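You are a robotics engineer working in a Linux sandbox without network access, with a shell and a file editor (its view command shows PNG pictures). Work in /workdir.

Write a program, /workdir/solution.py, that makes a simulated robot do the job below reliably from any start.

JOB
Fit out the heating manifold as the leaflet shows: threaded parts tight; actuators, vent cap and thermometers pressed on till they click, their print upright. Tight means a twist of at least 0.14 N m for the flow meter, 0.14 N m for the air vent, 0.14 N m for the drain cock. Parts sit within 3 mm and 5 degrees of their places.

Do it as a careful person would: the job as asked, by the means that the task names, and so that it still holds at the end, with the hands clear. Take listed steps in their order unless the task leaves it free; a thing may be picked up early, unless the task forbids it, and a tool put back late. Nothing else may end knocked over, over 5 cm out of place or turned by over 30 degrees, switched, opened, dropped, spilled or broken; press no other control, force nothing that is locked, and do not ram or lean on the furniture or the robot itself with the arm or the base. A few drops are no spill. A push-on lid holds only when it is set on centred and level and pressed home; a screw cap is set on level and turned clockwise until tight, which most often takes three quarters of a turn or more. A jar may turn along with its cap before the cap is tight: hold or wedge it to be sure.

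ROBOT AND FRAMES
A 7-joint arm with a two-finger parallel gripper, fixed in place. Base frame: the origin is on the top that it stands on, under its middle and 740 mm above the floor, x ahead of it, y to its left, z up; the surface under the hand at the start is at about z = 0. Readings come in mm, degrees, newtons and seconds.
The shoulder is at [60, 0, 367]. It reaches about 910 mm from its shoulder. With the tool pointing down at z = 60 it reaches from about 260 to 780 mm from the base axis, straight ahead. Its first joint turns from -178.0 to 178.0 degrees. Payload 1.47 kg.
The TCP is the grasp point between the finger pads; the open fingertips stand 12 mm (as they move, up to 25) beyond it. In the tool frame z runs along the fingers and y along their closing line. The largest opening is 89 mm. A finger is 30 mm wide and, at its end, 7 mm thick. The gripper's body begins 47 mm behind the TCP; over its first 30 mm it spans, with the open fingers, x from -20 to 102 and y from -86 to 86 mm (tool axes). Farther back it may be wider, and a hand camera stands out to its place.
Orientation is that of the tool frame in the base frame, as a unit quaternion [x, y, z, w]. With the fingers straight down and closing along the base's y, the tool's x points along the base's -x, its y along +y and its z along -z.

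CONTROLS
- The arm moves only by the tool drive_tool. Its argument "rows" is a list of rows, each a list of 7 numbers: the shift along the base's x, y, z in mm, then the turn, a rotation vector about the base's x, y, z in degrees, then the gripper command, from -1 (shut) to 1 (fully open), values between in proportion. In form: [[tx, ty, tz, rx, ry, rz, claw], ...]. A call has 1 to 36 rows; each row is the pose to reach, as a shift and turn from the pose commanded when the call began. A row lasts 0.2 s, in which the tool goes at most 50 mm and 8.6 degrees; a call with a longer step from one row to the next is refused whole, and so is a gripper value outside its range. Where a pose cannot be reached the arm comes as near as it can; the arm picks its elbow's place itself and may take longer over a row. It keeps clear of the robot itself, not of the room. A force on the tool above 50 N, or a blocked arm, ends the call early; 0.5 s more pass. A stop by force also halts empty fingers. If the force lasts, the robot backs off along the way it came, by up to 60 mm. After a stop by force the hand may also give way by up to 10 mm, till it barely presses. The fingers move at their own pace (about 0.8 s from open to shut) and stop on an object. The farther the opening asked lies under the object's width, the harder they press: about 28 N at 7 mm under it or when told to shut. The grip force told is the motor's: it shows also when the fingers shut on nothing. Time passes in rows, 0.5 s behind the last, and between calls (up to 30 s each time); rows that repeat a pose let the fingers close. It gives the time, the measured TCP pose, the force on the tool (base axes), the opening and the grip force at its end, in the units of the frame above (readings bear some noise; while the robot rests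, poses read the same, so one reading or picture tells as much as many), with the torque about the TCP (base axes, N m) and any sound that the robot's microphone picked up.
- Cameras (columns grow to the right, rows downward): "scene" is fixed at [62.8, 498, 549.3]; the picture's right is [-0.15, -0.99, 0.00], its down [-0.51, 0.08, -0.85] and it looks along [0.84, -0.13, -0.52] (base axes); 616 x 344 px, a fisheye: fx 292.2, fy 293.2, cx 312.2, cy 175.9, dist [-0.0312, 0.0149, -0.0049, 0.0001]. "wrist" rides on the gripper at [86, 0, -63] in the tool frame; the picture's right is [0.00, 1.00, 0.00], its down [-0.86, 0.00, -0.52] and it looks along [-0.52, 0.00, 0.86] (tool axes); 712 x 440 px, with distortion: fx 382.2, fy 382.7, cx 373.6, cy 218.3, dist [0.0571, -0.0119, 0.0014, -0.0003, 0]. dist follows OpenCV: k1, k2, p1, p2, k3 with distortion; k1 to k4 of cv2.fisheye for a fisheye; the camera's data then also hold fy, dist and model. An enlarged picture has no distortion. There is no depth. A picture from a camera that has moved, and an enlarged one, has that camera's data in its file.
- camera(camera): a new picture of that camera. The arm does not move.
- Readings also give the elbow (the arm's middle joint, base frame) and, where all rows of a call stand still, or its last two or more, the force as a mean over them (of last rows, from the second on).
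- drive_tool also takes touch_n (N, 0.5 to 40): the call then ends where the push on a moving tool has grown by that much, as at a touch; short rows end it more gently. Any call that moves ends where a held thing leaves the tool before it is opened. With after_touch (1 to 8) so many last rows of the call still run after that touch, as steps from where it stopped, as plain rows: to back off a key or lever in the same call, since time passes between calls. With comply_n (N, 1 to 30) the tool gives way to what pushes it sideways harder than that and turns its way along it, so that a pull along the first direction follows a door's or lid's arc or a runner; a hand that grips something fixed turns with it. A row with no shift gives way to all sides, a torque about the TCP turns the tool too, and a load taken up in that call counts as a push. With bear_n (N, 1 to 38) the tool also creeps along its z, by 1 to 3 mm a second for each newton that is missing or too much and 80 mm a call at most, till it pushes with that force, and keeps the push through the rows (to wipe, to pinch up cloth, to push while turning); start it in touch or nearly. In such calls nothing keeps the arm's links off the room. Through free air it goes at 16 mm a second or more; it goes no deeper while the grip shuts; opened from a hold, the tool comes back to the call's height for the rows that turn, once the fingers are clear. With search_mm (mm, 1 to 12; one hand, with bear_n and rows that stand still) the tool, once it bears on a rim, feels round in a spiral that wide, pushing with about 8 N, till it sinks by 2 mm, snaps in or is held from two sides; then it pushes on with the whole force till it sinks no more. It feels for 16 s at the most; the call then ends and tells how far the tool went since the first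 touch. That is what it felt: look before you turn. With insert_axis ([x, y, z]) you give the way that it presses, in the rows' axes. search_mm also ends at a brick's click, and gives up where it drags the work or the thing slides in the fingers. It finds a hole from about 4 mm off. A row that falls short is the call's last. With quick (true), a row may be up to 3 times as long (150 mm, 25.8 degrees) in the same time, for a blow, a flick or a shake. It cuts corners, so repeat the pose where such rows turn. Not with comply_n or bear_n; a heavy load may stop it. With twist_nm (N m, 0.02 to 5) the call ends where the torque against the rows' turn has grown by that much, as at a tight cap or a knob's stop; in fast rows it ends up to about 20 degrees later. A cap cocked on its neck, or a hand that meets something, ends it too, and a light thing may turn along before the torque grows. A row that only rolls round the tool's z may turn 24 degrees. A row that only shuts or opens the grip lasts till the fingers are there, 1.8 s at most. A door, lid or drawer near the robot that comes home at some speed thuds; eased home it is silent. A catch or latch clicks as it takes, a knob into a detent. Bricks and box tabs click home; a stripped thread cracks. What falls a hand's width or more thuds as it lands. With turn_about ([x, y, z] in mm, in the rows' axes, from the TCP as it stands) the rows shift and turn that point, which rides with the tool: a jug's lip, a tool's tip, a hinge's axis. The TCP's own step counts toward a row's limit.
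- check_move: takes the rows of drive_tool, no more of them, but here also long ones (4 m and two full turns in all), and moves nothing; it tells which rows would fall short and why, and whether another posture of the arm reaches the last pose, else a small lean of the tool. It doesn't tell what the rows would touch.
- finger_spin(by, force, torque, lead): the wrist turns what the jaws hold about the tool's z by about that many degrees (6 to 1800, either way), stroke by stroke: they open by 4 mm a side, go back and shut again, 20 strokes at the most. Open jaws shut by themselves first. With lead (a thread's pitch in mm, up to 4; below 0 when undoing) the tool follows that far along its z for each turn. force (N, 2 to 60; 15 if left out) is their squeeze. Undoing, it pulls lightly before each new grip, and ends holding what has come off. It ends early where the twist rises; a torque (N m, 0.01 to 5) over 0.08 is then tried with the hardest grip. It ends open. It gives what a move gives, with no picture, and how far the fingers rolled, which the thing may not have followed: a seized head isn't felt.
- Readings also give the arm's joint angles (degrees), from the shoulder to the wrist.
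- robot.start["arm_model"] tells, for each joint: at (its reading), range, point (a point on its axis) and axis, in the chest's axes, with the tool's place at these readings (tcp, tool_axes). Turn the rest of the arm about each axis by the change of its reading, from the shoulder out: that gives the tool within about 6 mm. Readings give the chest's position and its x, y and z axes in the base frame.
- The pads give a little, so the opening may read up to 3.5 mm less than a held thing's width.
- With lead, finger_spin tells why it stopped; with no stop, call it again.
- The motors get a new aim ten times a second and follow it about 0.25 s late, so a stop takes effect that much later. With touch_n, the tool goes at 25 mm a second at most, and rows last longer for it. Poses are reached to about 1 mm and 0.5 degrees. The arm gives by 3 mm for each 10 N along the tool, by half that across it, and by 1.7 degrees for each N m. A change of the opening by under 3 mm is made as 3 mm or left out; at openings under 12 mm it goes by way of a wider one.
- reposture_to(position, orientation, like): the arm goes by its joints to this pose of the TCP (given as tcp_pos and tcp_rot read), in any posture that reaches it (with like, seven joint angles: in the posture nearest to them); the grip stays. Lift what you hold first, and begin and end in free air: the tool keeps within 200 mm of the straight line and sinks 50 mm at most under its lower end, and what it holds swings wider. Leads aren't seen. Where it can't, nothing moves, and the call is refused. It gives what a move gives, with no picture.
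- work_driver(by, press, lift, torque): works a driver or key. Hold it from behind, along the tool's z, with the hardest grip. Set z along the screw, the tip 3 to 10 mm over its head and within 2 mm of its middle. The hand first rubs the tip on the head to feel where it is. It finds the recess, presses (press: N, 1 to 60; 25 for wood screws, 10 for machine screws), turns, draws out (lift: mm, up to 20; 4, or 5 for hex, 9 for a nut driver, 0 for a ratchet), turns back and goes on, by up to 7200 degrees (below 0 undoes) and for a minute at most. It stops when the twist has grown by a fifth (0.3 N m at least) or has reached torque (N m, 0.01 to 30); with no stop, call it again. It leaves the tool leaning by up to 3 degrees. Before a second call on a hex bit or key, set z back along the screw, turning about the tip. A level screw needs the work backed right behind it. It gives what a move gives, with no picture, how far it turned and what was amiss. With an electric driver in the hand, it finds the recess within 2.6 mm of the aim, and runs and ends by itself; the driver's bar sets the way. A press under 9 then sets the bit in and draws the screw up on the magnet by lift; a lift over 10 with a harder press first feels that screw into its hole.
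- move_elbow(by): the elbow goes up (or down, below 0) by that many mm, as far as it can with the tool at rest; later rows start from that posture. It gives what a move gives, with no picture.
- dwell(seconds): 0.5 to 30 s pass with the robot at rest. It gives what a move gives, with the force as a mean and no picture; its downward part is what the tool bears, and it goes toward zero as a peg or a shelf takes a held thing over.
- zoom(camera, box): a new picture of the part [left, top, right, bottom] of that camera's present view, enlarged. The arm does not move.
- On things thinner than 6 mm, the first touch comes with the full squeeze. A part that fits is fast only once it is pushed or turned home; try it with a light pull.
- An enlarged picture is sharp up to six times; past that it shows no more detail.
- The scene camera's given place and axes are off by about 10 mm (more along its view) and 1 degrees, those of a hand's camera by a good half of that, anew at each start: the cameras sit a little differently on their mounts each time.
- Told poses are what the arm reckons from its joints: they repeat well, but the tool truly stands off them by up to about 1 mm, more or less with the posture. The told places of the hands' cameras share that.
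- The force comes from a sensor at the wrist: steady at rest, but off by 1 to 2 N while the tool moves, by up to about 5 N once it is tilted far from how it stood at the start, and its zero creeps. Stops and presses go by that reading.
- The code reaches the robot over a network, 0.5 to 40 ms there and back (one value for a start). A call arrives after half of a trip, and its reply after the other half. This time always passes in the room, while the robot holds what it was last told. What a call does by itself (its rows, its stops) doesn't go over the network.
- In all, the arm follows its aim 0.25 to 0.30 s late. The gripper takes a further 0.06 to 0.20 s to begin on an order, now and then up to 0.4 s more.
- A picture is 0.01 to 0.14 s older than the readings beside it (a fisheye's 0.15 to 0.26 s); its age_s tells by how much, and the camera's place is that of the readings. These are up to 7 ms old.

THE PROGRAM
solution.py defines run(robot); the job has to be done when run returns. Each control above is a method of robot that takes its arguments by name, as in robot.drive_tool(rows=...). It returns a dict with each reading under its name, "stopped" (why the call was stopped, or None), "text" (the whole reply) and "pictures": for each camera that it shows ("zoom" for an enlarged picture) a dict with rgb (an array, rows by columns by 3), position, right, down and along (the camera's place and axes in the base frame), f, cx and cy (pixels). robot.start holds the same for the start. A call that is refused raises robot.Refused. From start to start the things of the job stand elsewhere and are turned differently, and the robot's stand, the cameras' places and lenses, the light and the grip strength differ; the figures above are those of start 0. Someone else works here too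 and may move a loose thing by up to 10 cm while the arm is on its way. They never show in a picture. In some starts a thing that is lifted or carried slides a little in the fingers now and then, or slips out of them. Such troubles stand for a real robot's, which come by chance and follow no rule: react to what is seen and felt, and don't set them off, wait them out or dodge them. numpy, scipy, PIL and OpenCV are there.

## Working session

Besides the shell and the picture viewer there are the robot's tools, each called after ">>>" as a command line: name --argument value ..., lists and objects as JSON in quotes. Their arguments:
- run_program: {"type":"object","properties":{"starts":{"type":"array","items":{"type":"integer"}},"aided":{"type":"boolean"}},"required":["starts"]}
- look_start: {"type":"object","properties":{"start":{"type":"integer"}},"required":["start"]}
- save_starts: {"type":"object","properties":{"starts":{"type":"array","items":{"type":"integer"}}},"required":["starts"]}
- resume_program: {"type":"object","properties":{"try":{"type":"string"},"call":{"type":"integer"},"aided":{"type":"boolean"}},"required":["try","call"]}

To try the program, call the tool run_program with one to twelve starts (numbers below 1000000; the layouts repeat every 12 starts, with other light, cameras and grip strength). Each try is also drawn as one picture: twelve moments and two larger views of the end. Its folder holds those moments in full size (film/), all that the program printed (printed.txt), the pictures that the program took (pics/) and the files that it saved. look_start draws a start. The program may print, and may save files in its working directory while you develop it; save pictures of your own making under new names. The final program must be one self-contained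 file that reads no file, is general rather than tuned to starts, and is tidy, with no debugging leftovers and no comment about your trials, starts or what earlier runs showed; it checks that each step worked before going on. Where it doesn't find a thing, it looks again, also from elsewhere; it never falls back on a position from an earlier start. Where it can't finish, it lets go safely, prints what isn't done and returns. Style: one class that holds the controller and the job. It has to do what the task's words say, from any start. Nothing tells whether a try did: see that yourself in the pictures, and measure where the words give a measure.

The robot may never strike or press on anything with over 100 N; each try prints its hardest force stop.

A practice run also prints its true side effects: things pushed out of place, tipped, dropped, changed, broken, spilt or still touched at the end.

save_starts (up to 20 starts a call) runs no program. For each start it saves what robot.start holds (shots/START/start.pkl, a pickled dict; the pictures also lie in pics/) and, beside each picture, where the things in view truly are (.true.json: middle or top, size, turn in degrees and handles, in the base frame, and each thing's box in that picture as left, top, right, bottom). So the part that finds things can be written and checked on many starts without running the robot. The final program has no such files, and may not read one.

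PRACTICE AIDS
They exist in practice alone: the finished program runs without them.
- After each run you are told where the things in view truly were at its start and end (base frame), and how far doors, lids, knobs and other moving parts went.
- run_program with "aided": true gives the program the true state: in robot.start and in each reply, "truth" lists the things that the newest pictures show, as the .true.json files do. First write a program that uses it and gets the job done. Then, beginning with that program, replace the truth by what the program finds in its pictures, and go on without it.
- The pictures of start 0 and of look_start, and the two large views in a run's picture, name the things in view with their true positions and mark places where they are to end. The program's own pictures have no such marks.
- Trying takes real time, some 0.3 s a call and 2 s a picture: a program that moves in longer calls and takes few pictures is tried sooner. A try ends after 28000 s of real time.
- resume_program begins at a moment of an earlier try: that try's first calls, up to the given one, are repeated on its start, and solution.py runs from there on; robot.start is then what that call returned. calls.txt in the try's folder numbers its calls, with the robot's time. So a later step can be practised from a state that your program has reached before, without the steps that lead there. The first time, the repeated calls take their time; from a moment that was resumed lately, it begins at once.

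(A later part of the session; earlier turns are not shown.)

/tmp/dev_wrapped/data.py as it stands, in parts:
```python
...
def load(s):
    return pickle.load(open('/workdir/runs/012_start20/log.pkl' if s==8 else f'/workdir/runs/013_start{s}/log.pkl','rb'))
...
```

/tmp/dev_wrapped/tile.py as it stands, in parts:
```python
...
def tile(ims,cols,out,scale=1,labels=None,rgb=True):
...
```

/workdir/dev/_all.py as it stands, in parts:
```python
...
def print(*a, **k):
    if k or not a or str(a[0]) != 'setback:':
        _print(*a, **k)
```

>>> run_program --starts '[106,107,108,109]'

```text
start 106: the program ran to its end; ended at 1978 s after 1261 calls; force stops 0; side effects: none; picture: runs/044_start106/film.png
truly, at the start (base frame, mm): lock ring middle [268.0, 257.0, 7.0], turned 64.0 degrees; valve insert middle [283.0, 75.0, 15.0], turned 126.0 degrees; lock ring middle [125.0, 395.0, 7.0], turned 132.0 degrees; valve insert middle [387.0, -299.0, 15.0], turned 157.0 degrees; lock ring middle [35.0, 416.0, 7.0], turned 116.0 degrees; valve insert middle [113.0, -314.0, 15.0], turned -160.0 degrees; flow meter middle [347.0, 602.0, 11.0], turned -115.0 degrees; valve actuator middle [498.0, -189.0, 20.0], turned -53.0 degrees; flow meter middle [192.0, 569.0, 11.0], turned -119.0 degrees; valve actuator middle [333.0, -186.0, 20.0], turned 45.0 degrees; flow meter middle [377.0, 134.0, 11.0], turned -22.0 degrees; valve actuator middle [359.0, -79.0, 20.0], turned 57.0 degrees; red thermometer middle [405.0, -177.0, 15.0], turned -82.0 degrees; blue thermometer middle [322.0, -303.0, 15.0], turned 8.0 degrees; air vent middle [450.0, 390.0, 17.0], turned 3.0 degrees; drain cock middle [187.0, 461.0, 14.0], turned -39.0 degrees
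truly, at the end (base frame, mm): lock ring middle [314.0, 101.0, 83.0], turned 62.0 degrees; lock ring middle [314.0, 40.0, 83.0], turned 57.0 degrees; lock ring middle [314.0, 161.0, 83.0], turned 73.0 degrees; flow meter middle [314.0, 40.0, 90.0], turned 51.0 degrees; valve actuator middle [218.0, 160.0, 89.0], turned 156.0 degrees; flow meter middle [314.0, 100.0, 90.0], turned 70.0 degrees; valve actuator middle [218.0, 40.0, 89.0], turned 106.0 degrees; flow meter middle [314.0, 160.0, 90.0], turned 71.0 degrees; valve actuator middle [218.0, 100.0, 89.0], turned 91.0 degrees; red thermometer middle [314.0, 220.0, 73.0], turned -90.0 degrees; blue thermometer middle [218.0, 220.0, 74.0], turned -89.0 degrees; air vent middle [314.0, -20.0, 91.0], turned -15.0 degrees; vent cap middle [314.0, -20.0, 121.0], turned -72.0 degrees; drain cock middle [218.0, -20.0, 87.0], turned -35.0 degrees; leaflet middle [542.0, 90.0, 133.0], turned -89.0 degrees; meter holder middle [286.0, 435.0, 6.0], turned -90.0 degrees
setback: a move was stopped: the held thing left the tool; the commanded pose is now the measured one
17 of 17 parts fitted and checked

start 107: the program ran to its end; ended at 1685 s after 1114 calls; force stops 1, the hardest at 50 N; side effects: none; picture: runs/044_start107/film.png
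truly, at the start (base frame, mm): lock ring middle [177.0, 496.0, 7.0], turned 39.0 degrees; valve insert middle [349.0, 241.0, 15.0], turned 70.0 degrees; lock ring middle [231.0, 699.0, 7.0], turned -74.0 degrees; valve insert middle [280.0, 31.0, 15.0], turned 87.0 degrees; lock ring middle [132.0, 430.0, 7.0], turned 149.0 degrees; valve insert middle [178.0, -273.0, 15.0], turned -117.0 degrees; flow meter middle [31.0, 377.0, 11.0], turned 8.0 degrees; valve actuator middle [499.0, -115.0, 20.0], turned 79.0 degrees; flow meter middle [416.0, 366.0, 11.0], turned 3.0 degrees; valve actuator middle [278.0, -263.0, 20.0], turned 116.0 degrees; flow meter middle [96.0, 678.0, 11.0], turned -42.0 degrees; valve actuator middle [348.0, -137.0, 20.0], turned -63.0 degrees; red thermometer middle [109.0, -228.0, 15.0], turned -154.0 degrees; blue thermometer middle [357.0, 20.0, 15.0], turned -147.0 degrees; air vent middle [420.0, 473.0, 17.0], turned 1.0 degrees; drain cock middle [496.0, 549.0, 14.0], turned -80.0 degrees
truly, at the end (base frame, mm): lock ring middle [314.0, 201.0, 83.0], turned 10.0 degrees; lock ring middle [314.0, 260.0, 83.0], turned -118.0 degrees; lock ring middle [314.0, 140.0, 83.0], turned 103.0 degrees; flow meter middle [314.0, 140.0, 90.0], turned -33.0 degrees; valve actuator middle [218.0, 200.0, 89.0], turned 60.0 degrees; flow meter middle [314.0, 260.0, 90.0], turned 175.0 degrees; valve actuator middle [218.0, 260.0, 89.0], turned 150.0 degrees; flow meter middle [314.0, 200.0, 90.0], turned 72.0 degrees; valve actuator middle [218.0, 140.0, 89.0], turned 104.0 degrees; red thermometer middle [314.0, 320.0, 73.0], turned -90.0 degrees; blue thermometer middle [218.0, 320.0, 73.0], turned -90.0 degrees; air vent middle [314.0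, 80.0, 91.0], turned -41.0 degrees; vent cap middle [314.0, 80.0, 121.0], turned -99.0 degrees; drain cock middle [218.0, 80.0, 87.0], turned -37.0 degrees; leaflet middle [555.0, 200.0, 133.0], turned -90.0 degrees; meter holder middle [286.0, 535.0, 6.0], turned -90.0 degrees
17 of 17 parts fitted and checked

start 108: the program ran to its end; ended at 1740 s after 1168 calls; force stops 1, the hardest at 50 N; side effects: none; picture: runs/044_start108/film.png
truly, at the start (base frame, mm): lock ring middle [566.0, 417.0, 7.0], turned -12.0 degrees; valve insert middle [329.0, 147.0, 15.0], turned 22.0 degrees; lock ring middle [320.0, 212.0, 7.0], turned -158.0 degrees; valve insert middle [291.0, -116.0, 15.0], turned 86.0 degrees; lock ring middle [672.0, 67.0, 7.0], turned 129.0 degrees; valve insert middle [134.0, -345.0, 15.0], turned -1.0 degrees; flow meter middle [467.0, 241.0, 11.0], turned 13.0 degrees; valve actuator middle [351.0, -157.0, 20.0], turned -147.0 degrees; flow meter middle [349.0, 351.0, 11.0], turned -56.0 degrees; valve actuator middle [12.0, -241.0, 20.0], turned -67.0 degrees; flow meter middle [592.0, 62.0, 11.0], turned 97.0 degrees; valve actuator middle [325.0, -241.0, 20.0], turned -59.0 degrees; red thermometer middle [404.0, 37.0, 15.0], turned 21.0 degrees; blue thermometer middle [190.0, -308.0, 15.0], turned -145.0 degrees; air vent middle [549.0, 156.0, 17.0], turned -50.0 degrees; vent cap middle [382.0, 195.0, 7.0], turned -40.0 degrees
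truly, at the end (base frame, mm): lock ring middle [477.0, 32.0, 83.0], turned -44.0 degrees; lock ring middle [392.0, -52.0, 83.0], turned 158.0 degrees; lock ring middle [435.0, -10.0, 83.0], turned 136.0 degrees; flow meter middle [434.0, -10.0, 90.0], turned 70.0 degrees; valve actuator middle [409.0, 100.0, 89.0], turned 14.0 degrees; flow meter middle [392.0, -52.0, 90.0], turned 129.0 degrees; valve actuator middle [366.0, 58.0, 89.0], turned -13.0 degrees; flow meter middle [477.0, 32.0, 90.0], turned 117.0 degrees; valve actuator middle [324.0, 15.0, 89.0], turned 105.0 degrees; red thermometer middle [519.0, 75.0, 73.0], turned -135.0 degrees; blue thermometer middle [451.0, 143.0, 73.0], turned -135.0 degrees; air vent middle [349.0, -95.0, 91.0], turned -134.0 degrees; vent cap middle [349.0, -95.0, 121.0], turned -85.0 degrees; drain cock middle [281.0, -27.0, 87.0], turned 86.0 degrees; leaflet middle [601.0, -191.0, 133.0], turned -135.0 degrees; meter holder middle [651.0, 247.0, 6.0], turned -135.0 degrees
setback: a move was stopped: the held thing left the tool; the commanded pose is now the measured one
setback: a move was stopped: the held thing left the tool; the commanded pose is now the measured one
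setback: the drain cock is caught on something
setback: a move was stopped: the held thing left the tool; the commanded pose is now the measured one
setback: a move was stopped: the held thing left the tool; the commanded pose is now the measured one
setback: the actuator needs another grasp
setback: the actuator needs another grasp
17 of 17 parts fitted and checked

start 109: the program ran to its end; ended at 2836 s after 2076 calls; force stops 0; side effects: none; picture: runs/044_start109/film.png
truly, at the start (base frame, mm): lock ring middle [660.0, 201.0, 7.0], turned -86.0 degrees; lock ring middle [575.0, 282.0, 7.0], turned -37.0 degrees; lock ring middle [287.0, 58.0, 7.0], turned -70.0 degrees; flow meter middle [443.0, 203.0, 11.0], turned 75.0 degrees; flow meter middle [289.0, 272.0, 11.0], turned -77.0 degrees; valve actuator middle [215.0, -389.0, 20.0], turned -78.0 degrees; flow meter middle [328.0, 219.0, 11.0], turned 60.0 degrees; valve actuator middle [256.0, -295.0, 20.0], turned -148.0 degrees; red thermometer middle [91.0, -372.0, 15.0], turned -91.0 degrees; air vent middle [388.0, 84.0, 17.0], turned 152.0 degrees; vent cap middle [448.0, -52.0, 7.0], turned -167.0 degrees; drain cock middle [194.0, 238.0, 14.0], turned -169.0 degrees; meter holder middle [510.0, 105.0, 6.0], turned -135.0 degrees
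truly, at the end (base frame, mm): lock ring middle [335.0, -109.0, 83.0], turned -148.0 degrees; lock ring middle [293.0, -151.0, 83.0], turned -80.0 degrees; lock ring middle [251.0, -194.0, 83.0], turned -117.0 degrees; flow meter middle [293.0, -151.0, 90.0], turned 41.0 degrees; valve actuator middle [182.0, -126.0, 89.0], turned -144.0 degrees; flow meter middle [250.0, -194.0, 90.0], turned 13.0 degrees; valve actuator middle [225.0, -83.0, 89.0], turned 74.0 degrees; flow meter middle [335.0, -109.0, 90.0], turned -129.0 degrees; valve actuator middle [267.0, -41.0, 89.0], turned 69.0 degrees; red thermometer middle [378.0, -66.0, 73.0], turned -134.0 degrees; blue thermometer middle [310.0, 2.0, 73.0], turned -134.0 degrees; air vent middle [208.0, -236.0, 91.0], turned -81.0 degrees; drain cock middle [140.0, -168.0, 87.0], turned -34.0 degrees; leaflet middle [484.0, -281.0, 133.0], turned -135.0 degrees; meter holder middle [511.0, 104.0, 6.0], turned -134.0 degrees
setback: a move was stopped: the held thing left the tool; the commanded pose is now the measured one
setback: a move was stopped: the held thing left the tool; the commanded pose is now the measured one
setback: a move was stopped: the held thing left the tool; the commanded pose is now the measured one
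setback: the vent cap is not in its port
setback: the vent cap did not go in
setback: the vent cap is not where it was
setback: the vent cap is not where it was
setback: the vent cap did not go in
setback: the vent cap did not go in
setback: the vent cap did not go in
setback: the vent cap did not go home
setback: the actuator is caught on something
not done: vent cap at port 0: the vent cap did not go home
16 of 17 parts fitted and checked
```

```bash
cd /workdir; ls runs/044_start109/pics | wc -l; ls runs/044_start109/pics | head -4; ls runs/044_start109/film; python3 - <<'EOF'
import json,glob
for s in (10,22):
    for f in glob.glob(f'/workdir/shots/{s}/**/*.true.json',recursive=True):
        d=json.load(open(f)); d=d if isinstance(d,list) else d.get('things',d)
        print(s,[(t['centre'],t.get('yaw')) for t in d if 'leaflet' in t['name']])
EOF
```

```text
202
000_scene.json
000_scene.png
000_wrist.json
000_wrist.png
00_0s.png
01_67s.png
02_147s.png
03_253s.png
04_395s.png
05_763s.png
06_940s.png
07_1287s.png
08_1581s.png
09_1944s.png
10_2653s.png
11_2836s.png
10 [([542.0, 90.0, 133.0], -89.0)]
10 [([542.0, 90.0, 133.0], -89.0)]
22 []
22 []
```

View /workdir/runs/044_start109/film.png

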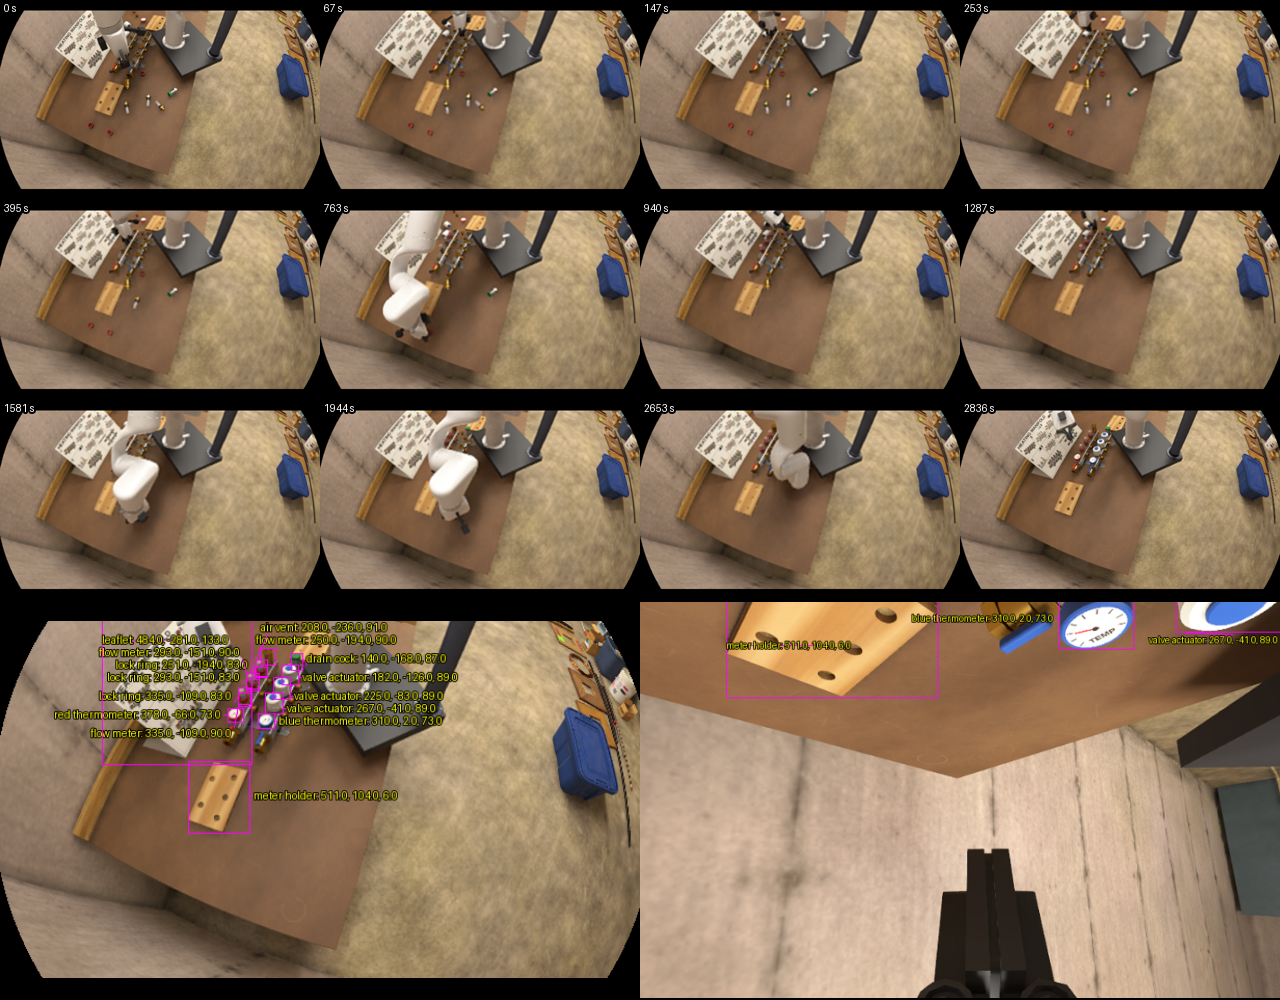

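```bash
cd /workdir; grep -E "camera|zoom" runs/044_start109/calls.txt | awk '{printf "%d:%s@%s ", NR, $1, int($2)}'; echo; ls runs/044_start109/pics | grep png | tr '\n' ' ' | cut -c1-600; cat runs/044_start109/pics/030_wrist.json | head -c 600; cat dev/tile.py
```

```text
1:3@6 2:5@8 3:7@12 4:9@15 5:12@17 6:15@22 7:18@27 8:20@28 9:22@30 10:24@32 11:26@37 12:28@39 13:32@60 14:36@71 15:139@259 16:141@262 17:151@274 18:154@280 19:156@283 20:250@461 21:253@465 22:263@477 23:265@480 24:267@482 25:269@486 26:272@492 27:288@514 28:291@517 29:387@699 30:438@762 31:479@811 32:530@878 33:540@889 34:542@892 35:544@894 36:548@900 37:657@1101 38:659@1103 39:661@1108 40:664@1113 41:682@1135 42:774@1317 43:880@1432 44:883@1436 45:989@1558 46:992@1561 47:995@1565 48:998@1569 49:1000@1571 50:1002@1573 51:1004@1577 52:1007@1580 53:1021@1596 54:1023@1600 55:1025@1604 56:1028@1608 57:1042@1624 58:1044@1627 59:1046@1631 60:1049@1634 61:1158@1769 62:1160@1771 63:1162@1775 64:1165@1779 65:1180@1796 66:1182@1799 67:1184@1803 68:1187@1807 69:1297@1941 70:1299@1944 71:1301@1948 72:1304@1960 73:1318@1977 74:1320@1979 75:1322@1983 76:1325@1987 77:1446@2123 78:1448@2125 79:1450@2130 80:1453@2134 81:1583@2274 82:1652@2340 83:1718@2411 84:1720@2416 85:1784@2482 86:1796@2498 87:1799@2504 88:1838@2556 89:1875@2605 90:1893@2630 91:1933@2680 92:1965@2712 93:1984@2736 94:1995@2747 95:2008@2761 96:2014@2769 97:2041@2796 98:2059@2817 99:2074@2832 
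000_scene.png 000_wrist.png 004_wrist.png 006_wrist.png 009_wrist.png 011_wrist.png 015_wrist.png 018_wrist.png 022_wrist.png 024_wrist.png 027_wrist.png 029_wrist.png 032_wrist.png 034_wrist.png 039_wrist.png 044_wrist.png 1051_wrist.png 1054_wrist.png 1057_wrist.png 1060_wrist.png 1062_wrist.png 1064_wrist.png 1066_wrist.png 1069_wrist.png 1084_wrist.png 1086_wrist.png 1088_wrist.png 1091_wrist.png 1105_wrist.png 1107_wrist.png 1109_wrist.png 1112_wrist.png 1223_wrist.png 1225_wrist.png 1227_wrist.png 1230_wrist.png 1245_wrist.png 1247_wrist.png 1249_wrist.png 1252_wrist.png 1363_wrist.png 1
import cv2,sys,numpy as np,pickle
def tile(ims,cols,out,scale=1,labels=None,rgb=True):
    ims=[cv2.resize(i,None,fx=scale,fy=scale,interpolation=cv2.INTER_AREA if scale<1 else cv2.INTER_CUBIC) if scale!=1 else i for i in ims]
    h=max(i.shape[0] for i in ims); w=max(i.shape[1] for i in ims); rows=-(-len(ims)//cols)
    W=np.zeros((rows*h,cols*w,3),np.uint8)
    for k,i in enumerate(ims):
        if i.ndim==2: i=np.dstack([i]*3)
        y,x=k//cols*h,k%cols*w; W[y:y+i.shape[0],x:x+i.shape[1]]=i
        cv2.putText(W,str(labels[k] if labels else k),(x+4,y+16),0,.55,(255,255,0),1,cv2.LINE_AA)
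    cv2.imwrite(out,W[:,:,::-1] if rgb else W)
if __name__=='__main__':
    L=pickle.load(open(sys.argv[1],'rb')); idx=eval(sys.argv[2]); 
    tile([L[i]['rgb'] for i in idx],int(sys.argv[3]),'/workdir/v/a.png',float(sys.argv[4]) if len(sys.argv)>4 else 1,[f"{i} {L[i].get('tag','')}" for i in idx])cat: runs/044_start109/pics/030_wrist.json: No such file or directory
```

```bash
cd /workdir; cat > dev/pv.py <<'EOF'
import sys,glob,os,cv2; sys.path.insert(0,'/workdir/dev'); from tile import tile
R=sorted(glob.glob('/workdir/runs/'+sys.argv[1]+'*'))[-1]
F=sorted((f for f in glob.glob(R+'/pics/*.png') if not os.path.basename(f).startswith('000')),key=lambda f:int(os.path.basename(f).split('_')[0]))
ids=eval(sys.argv[2]); crop=len(sys.argv)>5
ims=[cv2.imread(F[i-1]) for i in ids]
if crop: ims=[im[60:340,220:520] for im in ims]
tile(ims,int(sys.argv[3]),'/workdir/v/a.png',float(sys.argv[4]),list(ids),rgb=False)
EOF
python3 dev/pv.py 044_start109 "range(42,62)" 5 1 crop
```

```text
(no output)
```

View /workdir/v/a.png

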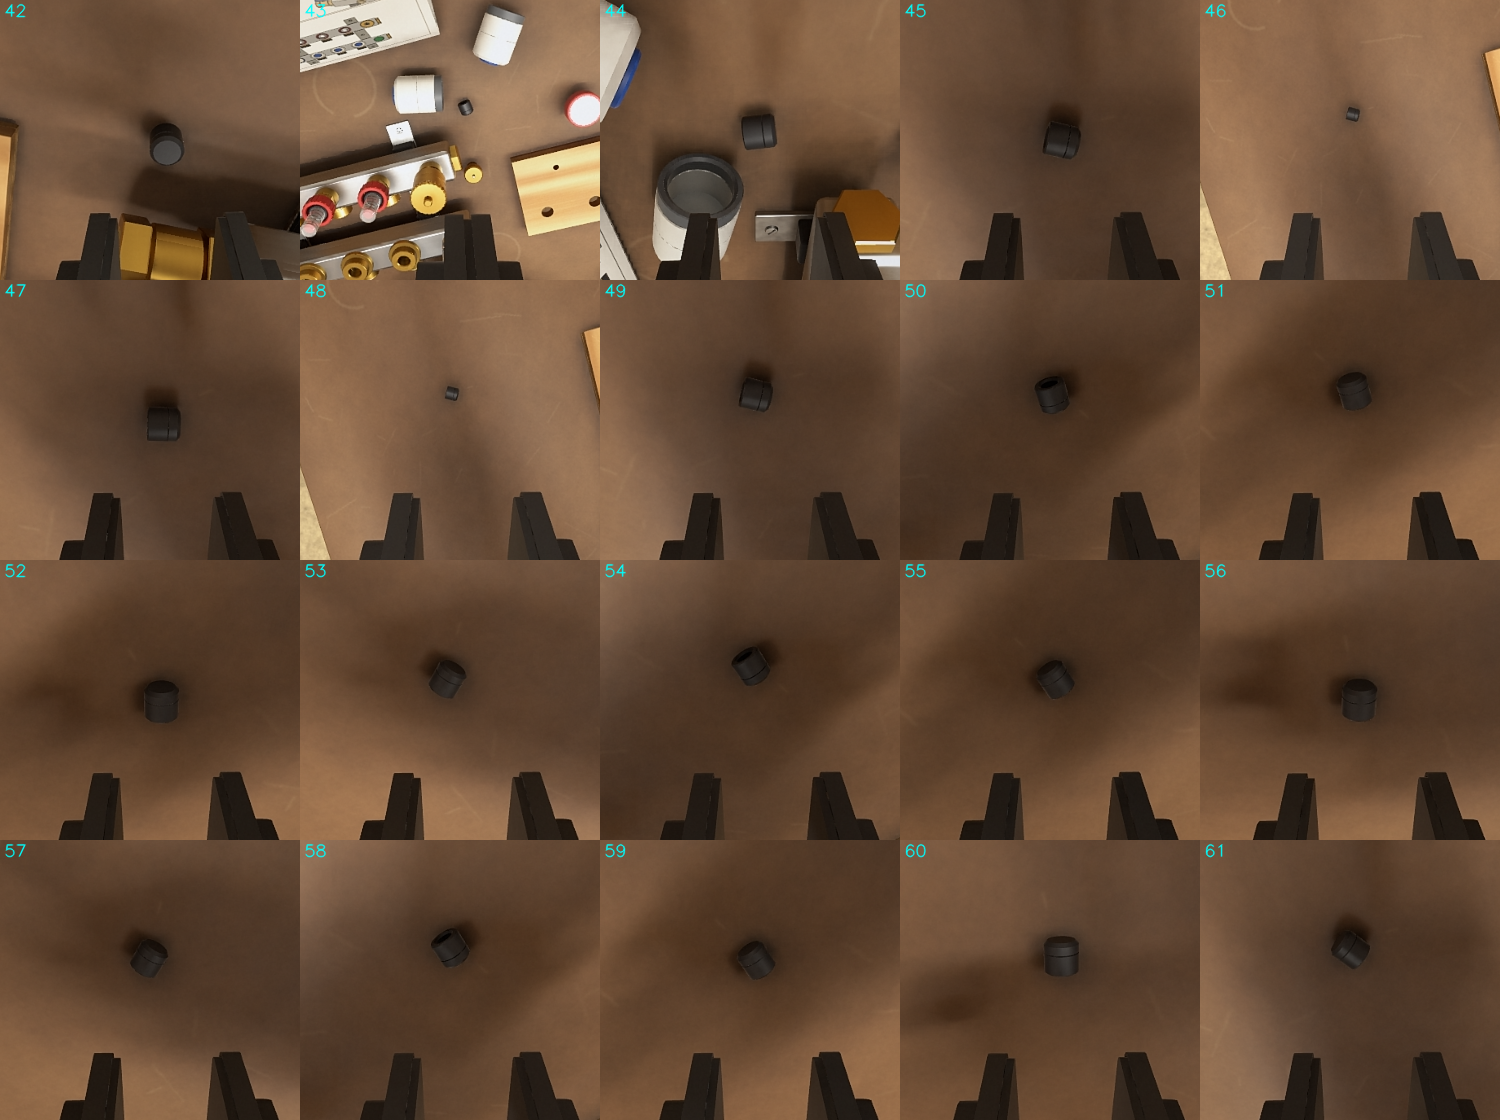

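```bash
cd /workdir; sed -n 1,300p dev/b_vis.py
```

```text
# ---------------------------------------------------------------- the parts

TABLE, BRASS, WHITE, DARK, STEEL, RED, BLUE, GREEN, WOOD = range(9)


def thermometer(colour):
    return Record(
        outline=[(0, 0, STEEL), (0, 3, STEEL), (16, 3, colour), (16, 18.7, colour), (16.8, 19.5, colour),
                 (27.7, 19.5, colour), (29, 18.3, colour), (29, 16.9, WHITE), (29, 0, WHITE)],
        nut=None, mark=(colour, 24, 30), rests=(0, 44, 90, 180))


# outline: (height, radius, material from there on), from the foot outwards and up; nut: heights of the hexagon;
# marks: (material, height, radius) of the patch to look for; rests: the tilts in which it can come to rest.
KINDS = {
    'flow meter': Record(
        outline=[(0, 0, BRASS), (0, 6.5, BRASS), (1, 7.5, BRASS), (9, 7.5, BRASS), (9, 12, BRASS), (17, 12, BRASS),
                 (17, 10.5, DARK), (28, 10.5, DARK), (29, 9.5, DARK), (29, 7.5, WHITE), (60, 7.5, WHITE),
                 (61, 6.5, WHITE), (61, 0, WHITE)],
        nut=(9, 17), mark=(WHITE, 45, 9), rests=(96, 0)),
    'drain cock': Record(
        outline=[(0, 0, BRASS), (0, 6.5, BRASS), (1, 7.5, BRASS), (9, 7.5, STEEL), (9, 12.5, STEEL), (18, 12.5, STEEL),
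                 (43, 12.5, GREEN), (43, 14.3, GREEN), (54, 14.3, GREEN), (55, 13, GREEN), (55, 0, GREEN)],
        nut=(9, 18), mark=(GREEN, 49, 9), rests=(87, 180, 0)),
    'air vent': Record(
        outline=[(0, 0, BRASS), (0, 6.5, BRASS), (1, 7.5, BRASS), (9, 7.5, BRASS), (9, 11, BRASS), (16, 11, BRASS),
                 (21, 16.5, BRASS), (50, 16.5, BRASS), (50, 17.3, BRASS), (55, 17.3, BRASS), (55, 4, BRASS),
                 (63, 4, BRASS), (63, 0, BRASS)],
        nut=(9, 16), mark=(BRASS, 34, 17), rests=(88, 0)),
    'actuator': Record(
        outline=[(8, 0, DARK), (8, 15.5, DARK), (0, 15.5, DARK), (0, 19.5, DARK), (9, 19.5, WHITE), (9, 20, WHITE),
                 (27, 20, WHITE), (48.5, 20, WHITE), (51, 17, WHITE), (51, 11, BLUE), (53, 10.5, BLUE), (53, 0, BLUE)],
        nut=None, mark=(WHITE, 30, 20), rests=(90, 0, 180)),
    'valve insert': Record(
        outline=[(0, 0, BRASS), (0, 5.6, BRASS), (1.4, 7, BRASS), (3, 7, BRASS), (4.5, 7, BRASS), (9.6, 7, BRASS),
                 (11.1, 7, BRASS), (15, 7, BRASS), (15, 11, BRASS), (24.1, 11, BRASS), (25, 10.1, BRASS),
                 (25, 1.6, STEEL), (29, 1.6, STEEL), (29, 0, STEEL)],
        nut=None, mark=(BRASS, 20, 11), rests=(0, 74, 90)),
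    'lock ring': Record(
        outline=[(0, 10.6, RED), (0, 15.1, RED), (13.5, 15.1, RED), (14, 14.4, RED), (14, 11.9, RED), (12.8, 10.6, RED),
                 (0, 10.6, RED)],
        nut=None, mark=(RED, 8, 16), rests=(0, 90)),
    'vent cap': Record(
        outline=[(8, 0, DARK), (8, 4.3, DARK), (0, 4.3, DARK), (0, 7.5, DARK), (12.2, 7.5, DARK), (14, 6, DARK),
                 (14, 0, DARK)],
        nut=None, mark=(DARK, 9, 7), rests=(0, 90, 180)),
    'red thermometer': thermometer(RED),
    'blue thermometer': thermometer(BLUE),
}


def length(kind):
    return max(point[0] for point in KINDS[kind].outline)


def resting(kind, tilt, spots):
    """Feet and axes of a part that rests on the table, for rows of (x, y of its middle, bearing of its axis)."""
    lean, way = np.radians(tilt), np.radians(spots[:, 2])
    axes = np.c_[np.sin(lean) * np.cos(way), np.sin(lean) * np.sin(way), np.full(len(way), np.cos(lean))]
    feet = spots - axes * length(kind) / 2
    feet[:, 2] = max(r * np.sin(lean) - h * np.cos(lean) for h, r, _ in KINDS[kind].outline)
    return feet, axes


def underside(kind, feet, axes):
    """The height of a part's lowest point, for one pose or a stack of them."""
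    heights, radii, _ = np.array(KINDS[kind].outline).T
    return (feet[..., 2:] + heights * axes[..., 2:] - radii * np.hypot(axes[..., :1], axes[..., 1:2])).min(-1)


def circle(radius, height, degrees):
    """Points of a level circle and its directions there."""
    c, s = np.cos(np.radians(degrees)), np.sin(np.radians(degrees))
    return np.c_[radius * c, radius * s, height + 0 * c], np.c_[-s, c, 0 * c]


@lru_cache(maxsize=None)
def appearance(kind, slope):
    """Coloured spots and edges that a part shows to a camera that is slope degrees off its axis, towards its x."""
    outline, nut, cell = np.array(KINDS[kind].outline, float), KINDS[kind].nut, 0.8
    skin, paint, edges = [], [], []
    for (h0, r0, material), (h1, r1, _) in zip(outline, outline[1:]):
        for share in np.linspace(0, 1, 2 + int(np.hypot(h1 - h0, r1 - r0) / 0.5)):
            radius = r0 + share * (r1 - r0)
            skin.append(circle(radius, h0 + share * (h1 - h0), np.linspace(0, 360, 2 + int(radius * 13)))[0])
            paint += [material] * len(skin[-1])
        if r0 > 2 and not (nut and nut[0] <= h0 <= nut[1] and r0 > 10.7):
            edges.append(circle(r0, h0, np.arange(0, 360, 170 / r0)))
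            if r0 == r1 and abs(h1 - h0) > 3.5 and 10 < slope < 170:
                heights = np.arange(min(h0, h1) + 1, max(h0, h1), 1.5)
                edges += [(np.c_[0 * heights, side * r0 + 0 * heights, heights], np.tile(Z, (len(heights), 1)))
                          for side in (1, -1)]
    skin, paint, seen = np.vstack(skin), np.array(paint, int), turn(Y * slope)
    middle = Z * length(kind) / 2

    def cells(points):
        return tuple(np.rint((points - middle) @ seen[:, :2] / cell + 56).astype(int).T)

    order = np.argsort(skin @ seen[:, 2])
    front = np.full((113, 113), -1)
    front[cells(skin[order])] = order
    covered = (front >= 0).astype(np.uint8)
    depth = cv2.erode(np.where(covered, skin[front] @ seen[:, 2], -99), np.ones((3, 3)))
    points, ways = (np.vstack(part) for part in zip(*edges))
    shown = (points @ seen[:, 2] > depth[cells(points)] - 1) & (np.abs(ways @ seen[:, 2]) < 0.9)
    stride = 2 if covered.sum() < 1000 else 3 if covered.sum() < 2000 else 4
    spots = front[::stride, ::stride][front[::stride, ::stride] >= 0]
    gap = cv2.distanceTransform(1 - covered, cv2.DIST_L2, 3)[::stride, ::stride] * cell
    halo = middle + (np.argwhere((gap > 2) & (gap < 5)) * stride - 56) * cell @ seen[:, :2].T
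    return Record(spots=np.vstack([skin[spots], halo]), paint=np.r_[paint[spots], [TABLE] * len(halo)],
                  area=(stride * cell) ** 2, edges=points[shown], ways=ways[shown])


# ---------------------------------------------------------------- pictures

def project(view, points):
    local = (points - view.place) @ view.axes
    return local[..., :2] / np.maximum(local[..., 2:], 1) * view.focal + view.centre


def unproject(view, pixels, height):
    """Where the pixels' rays meet a level plane."""
    rays = np.c_[(np.atleast_2d(pixels) - view.centre) / view.focal, np.ones(len(np.atleast_2d(pixels)))] @ view.axes.T
    return view.place + rays * ((height - view.place[2]) / np.minimum(rays[:, 2:], -0.05))


def sample(image, pixels):
    """Values of an image at pixels[row, column]; zero outside."""
    return cv2.remap(image, pixels.astype(np.float32), None, cv2.INTER_LINEAR)


def soft(x, width):
    return 0.5 + 0.5 * np.tanh(x / width)


def materials(rgb, table_colour, boards):
    """For each material, how well every pixel fits it (-1 to 1), with colours taken relative to the table's.

    Within the mask boards, wood passes for table.
    """
    logs = np.log(cv2.GaussianBlur(rgb.astype(np.float32), (0, 0), 0.6) / np.float32(table_colour) + 0.08)
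    tones = np.dstack([logs[..., 1], logs[..., 0] - logs[..., 1], logs[..., 1] - logs[..., 2]])
    tones[boards] -= np.clip(tones[boards], 0, (0.25, 0, 0.22))
    bare = (np.hypot(tones[..., 1], tones[..., 2]) < 0.17) & (np.abs(tones[..., 0]) < 0.55)
    bare = bare.astype(np.float32)[..., None]
    nearby = cv2.blur(tones * bare, (61, 61)) / (cv2.blur(bare, (61, 61))[..., None] + 0.05)
    light, warm, yellow = np.moveaxis(tones, 2, 0)
    shade, local_warm, local_yellow = np.moveaxis(tones - nearby, 2, 0)
    red = soft(warm - 0.22 - 0.6 * np.maximum(yellow, 0), 0.1)
    green = soft(-warm - 0.45, 0.1) * soft(yellow + 0.2, 0.1)
    blue = soft(-yellow - 0.48, 0.07)
    grey = soft(-local_warm - local_yellow - 0.19, 0.07) * soft(-yellow - 0.06, 0.06) * (1 - green) * (1 - blue)
    glare = soft(light - 0.65, 0.12) * (0.55 + 0.45 * soft(yellow + 0.2, 0.08)) * soft(warm + 0.4, 0.05)
    brass = np.maximum(soft(yellow - 0.2, 0.08) * (1 - red) * (1 - green), glare)
    table = soft(0.15 - np.hypot(local_warm, local_yellow), 0.05) * soft(0.5 - shade, 0.12)
    white = grey * soft(light - 0.1, 0.2)
    dark = np.maximum(grey * soft(0.3 - shade, 0.2), 0.7 * soft(-0.7 - shade, 0.2) * (1 - red) * (1 - brass))
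    wood = soft(light - 0.3, 0.12) * soft(yellow + 0.08, 0.08)
    return 2 * np.stack([table, brass, white, dark, np.maximum(grey, 0.48 * table), red, blue, green, wood]) - 1


def brownish(rgb):
    """The pixels that may be the table's top."""
    pixels = rgb[::4, ::4].reshape(-1, 3) + 1.0
    ratios = pixels[:, :2] / pixels[:, 1:]
    return pixels[((ratios > 1.16) & (ratios < 1.7)).all(1) & (pixels[:, 1] > 45)]


def edge_field(rgb, blur=1.0):
    """Every pixel's edge, with its direction's angle doubled and its strength between 0 and 1."""
    logs = cv2.GaussianBlur(np.log(rgb.astype(np.float32) + 25), (0, 0), blur)
    dx, dy = cv2.Sobel(logs, -1, 1, 0), cv2.Sobel(logs, -1, 0, 1)
    field = np.dstack([(dy * dy - dx * dx).sum(2), -2 * (dx * dy).sum(2)])
    return field / (np.linalg.norm(field, axis=2, keepdims=True) + 0.5)


def colour_fit(view, fits, points, paint):
    """How well the pixel of each point in points[guess, point] fits its paint."""
    column, row = np.moveaxis(np.rint(project(view, points)).astype(int), -1, 0)
    return fits[paint, np.clip(row, 0, fits.shape[1] - 1), np.clip(column, 0, fits.shape[2] - 1)]


def edge_fit(view, points, ways):
    """How well the picture's edges follow the directions ways at points[guess, point]."""
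    pixels = project(view, points)
    dx, dy = np.moveaxis(unit(project(view, points + ways) - pixels), -1, 0)
    field = sample(view.edges, pixels)
    return field[..., 0] * (dx * dx - dy * dy) + field[..., 1] * 2 * dx * dy


def facing(view, kind, feet, axes):
    """A part's appearance in a view, and for each guess at its pose the frame that it rides in."""
    sight = view.place - feet - axes * length(kind) / 2
    across = unit(np.cross(axes, sight) + 1e-6)
    frames = np.stack([np.cross(across, axes), across, axes], 1)
    return appearance(kind, 6 * round(angle(axes[0], sight[0]) / 6)), frames


def part_colour_score(view, fits, kind, feet, axes):
    """For each guess, the area in square mm that agrees with the part less the area that does not."""
    looks, frames = facing(view, kind, feet, axes)
    agree = colour_fit(view, fits, looks.spots @ frames + feet[:, None], looks.paint)
    return np.where(looks.paint == TABLE, 0.25 * (agree - np.abs(agree)), agree).sum(1) * looks.area


def part_edge_score(view, kind, feet, axes):
    looks, frames = facing(view, kind, feet, axes)
    return edge_fit(view, looks.edges @ frames + feet[:, None], looks.ways @ frames).mean(1)


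def climb(score, start, spread, rounds=5, tries=60):
    """Random search for the best score near start; score takes a stack of guesses."""
    random = np.random.default_rng(0)
    best, spread = np.array(start, float), np.array(spread, float)
    for _ in range(rounds):
        guesses = best + spread * np.vstack([0 * best, random.normal(size=(tries, len(best)))])
        scores = score(guesses)
        best, spread = guesses[scores.argmax()], spread * 0.55
    return best, scores.max()


def corners(solid):
    """Points whose hull is the solid."""
    if solid[15]:
        rim = circle(1, 0, np.arange(0, 360, 20))[0]
    else:
        rim = np.array([[1, 1, 0], [1, -1, 0], [-1, -1, 0], [-1, 1, 0]])
    return solid[:3] + np.vstack([rim + Z, rim - Z]) * solid[12:15] @ solid[3:12].reshape(3, 3).T


def cover(view, hulls):
    """Mask of the pixels that the hulls of the point sets cover."""
    mask = np.zeros(view.rgb.shape[:2], np.uint8)
    for points in hulls:
        depth = (points - view.place) @ view.axes[:, 2] - 10
        ahead = depth > 0
        if not ahead.any():
            continue
        share = (depth[ahead, None] / (depth[ahead, None] - depth[~ahead]))[..., None]
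        cut = points[ahead, None] + share * (points[~ahead] - points[ahead, None])
        pixels = project(view, np.vstack([points[ahead], cut.reshape(-1, 3)]))
        cv2.fillConvexPoly(mask, cv2.convexHull(np.rint(pixels).astype(np.int32)), 1)
    return mask > 0


def hand_hulls(opening):
    """Point sets in the tool frame whose hulls take in the fingers and their links."""
    hulls = []
    for side in (1, -1):
        for stations in (((-1, 12.5, -1, 8), (12, 16, -1, 8), (21, 16, -1, 10)),
                         ((21, 16, -1, 18), (46, 16, -1, 20)),
                         ((44, 18, -1, 30), (70, 20, -30, 48), (100, 20, -30, 48))):
            hulls.append(np.array([(x, side * (opening / 2 + y), fingertip(opening) - back)
                                   for back, half, inner, outer in stations
                                   for x in (half, -half) for y in (inner, outer)]))
    return hulls


def camera_axes(picture):
    return Rotation.from_matrix(np.c_[picture['right'], picture['down'], picture['along']]).as_matrix()


def make_view(picture, tool_pos, tool_rot, opening):
    """A picture without its distortion, with the pose of the hand that took it."""
    rgb = picture['rgb']
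    focal, centre = np.array([picture['f'], picture.get('fy', picture['f'])]), np.array([picture['cx'], picture['cy']])
    valid = np.ones(rgb.shape[:2], np.uint8)
    if 'dist' in picture:
        lens = np.array([[focal[0], 0, centre[0]], [0, focal[1], centre[1]], [0, 0, 1]])
        maps = cv2.initUndistortRectifyMap(lens, np.array(picture['dist']), None, lens, rgb.shape[1::-1], cv2.CV_32FC1)
        rgb = cv2.remap(rgb, *maps, cv2.INTER_CUBIC, borderMode=cv2.BORDER_REPLICATE)
        valid = cv2.remap(valid, *maps, cv2.INTER_NEAREST)
    valid[[0, -1]] = valid[:, [0, -1]] = 0
    return Record(rgb=rgb, told_focal=focal, centre=centre, valid=valid > 0, tool_pos=tool_pos, tool_rot=tool_rot,
                  opening=opening)


def aim(view, mount):
    """Sets a view's camera from the mount: place, rotation vector and per cent of focal length."""
    view.place = view.tool_pos + view.tool_rot @ mount[:3]
    view.axes = view.tool_rot @ turn(mount[3:6])
    view.focal = view.told_focal * (1 + mount[6] / 100)
    return view


def develop(view, table_colour, holders=()):
    """Works out a view's materials and edges, blank where the hand is in the way."""
    clear = view.valid & ~cover(view, [hull @ view.tool_rot.T + view.tool_pos for hull in hand_hulls(view.opening)])
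    view.clear = clear
    view.fits = (materials(view.rgb, table_colour, cover(view, map(corners, holders))) * clear).astype(np.float16)
    view.edges = edge_field(view.rgb) * clear[..., None]
    return view


def masked(view, mask):
    """A copy of a view that is blank outside a mask."""
    return Record(**{**vars(view), 'fits': view.fits * mask, 'edges': view.edges * mask[..., None]})
```

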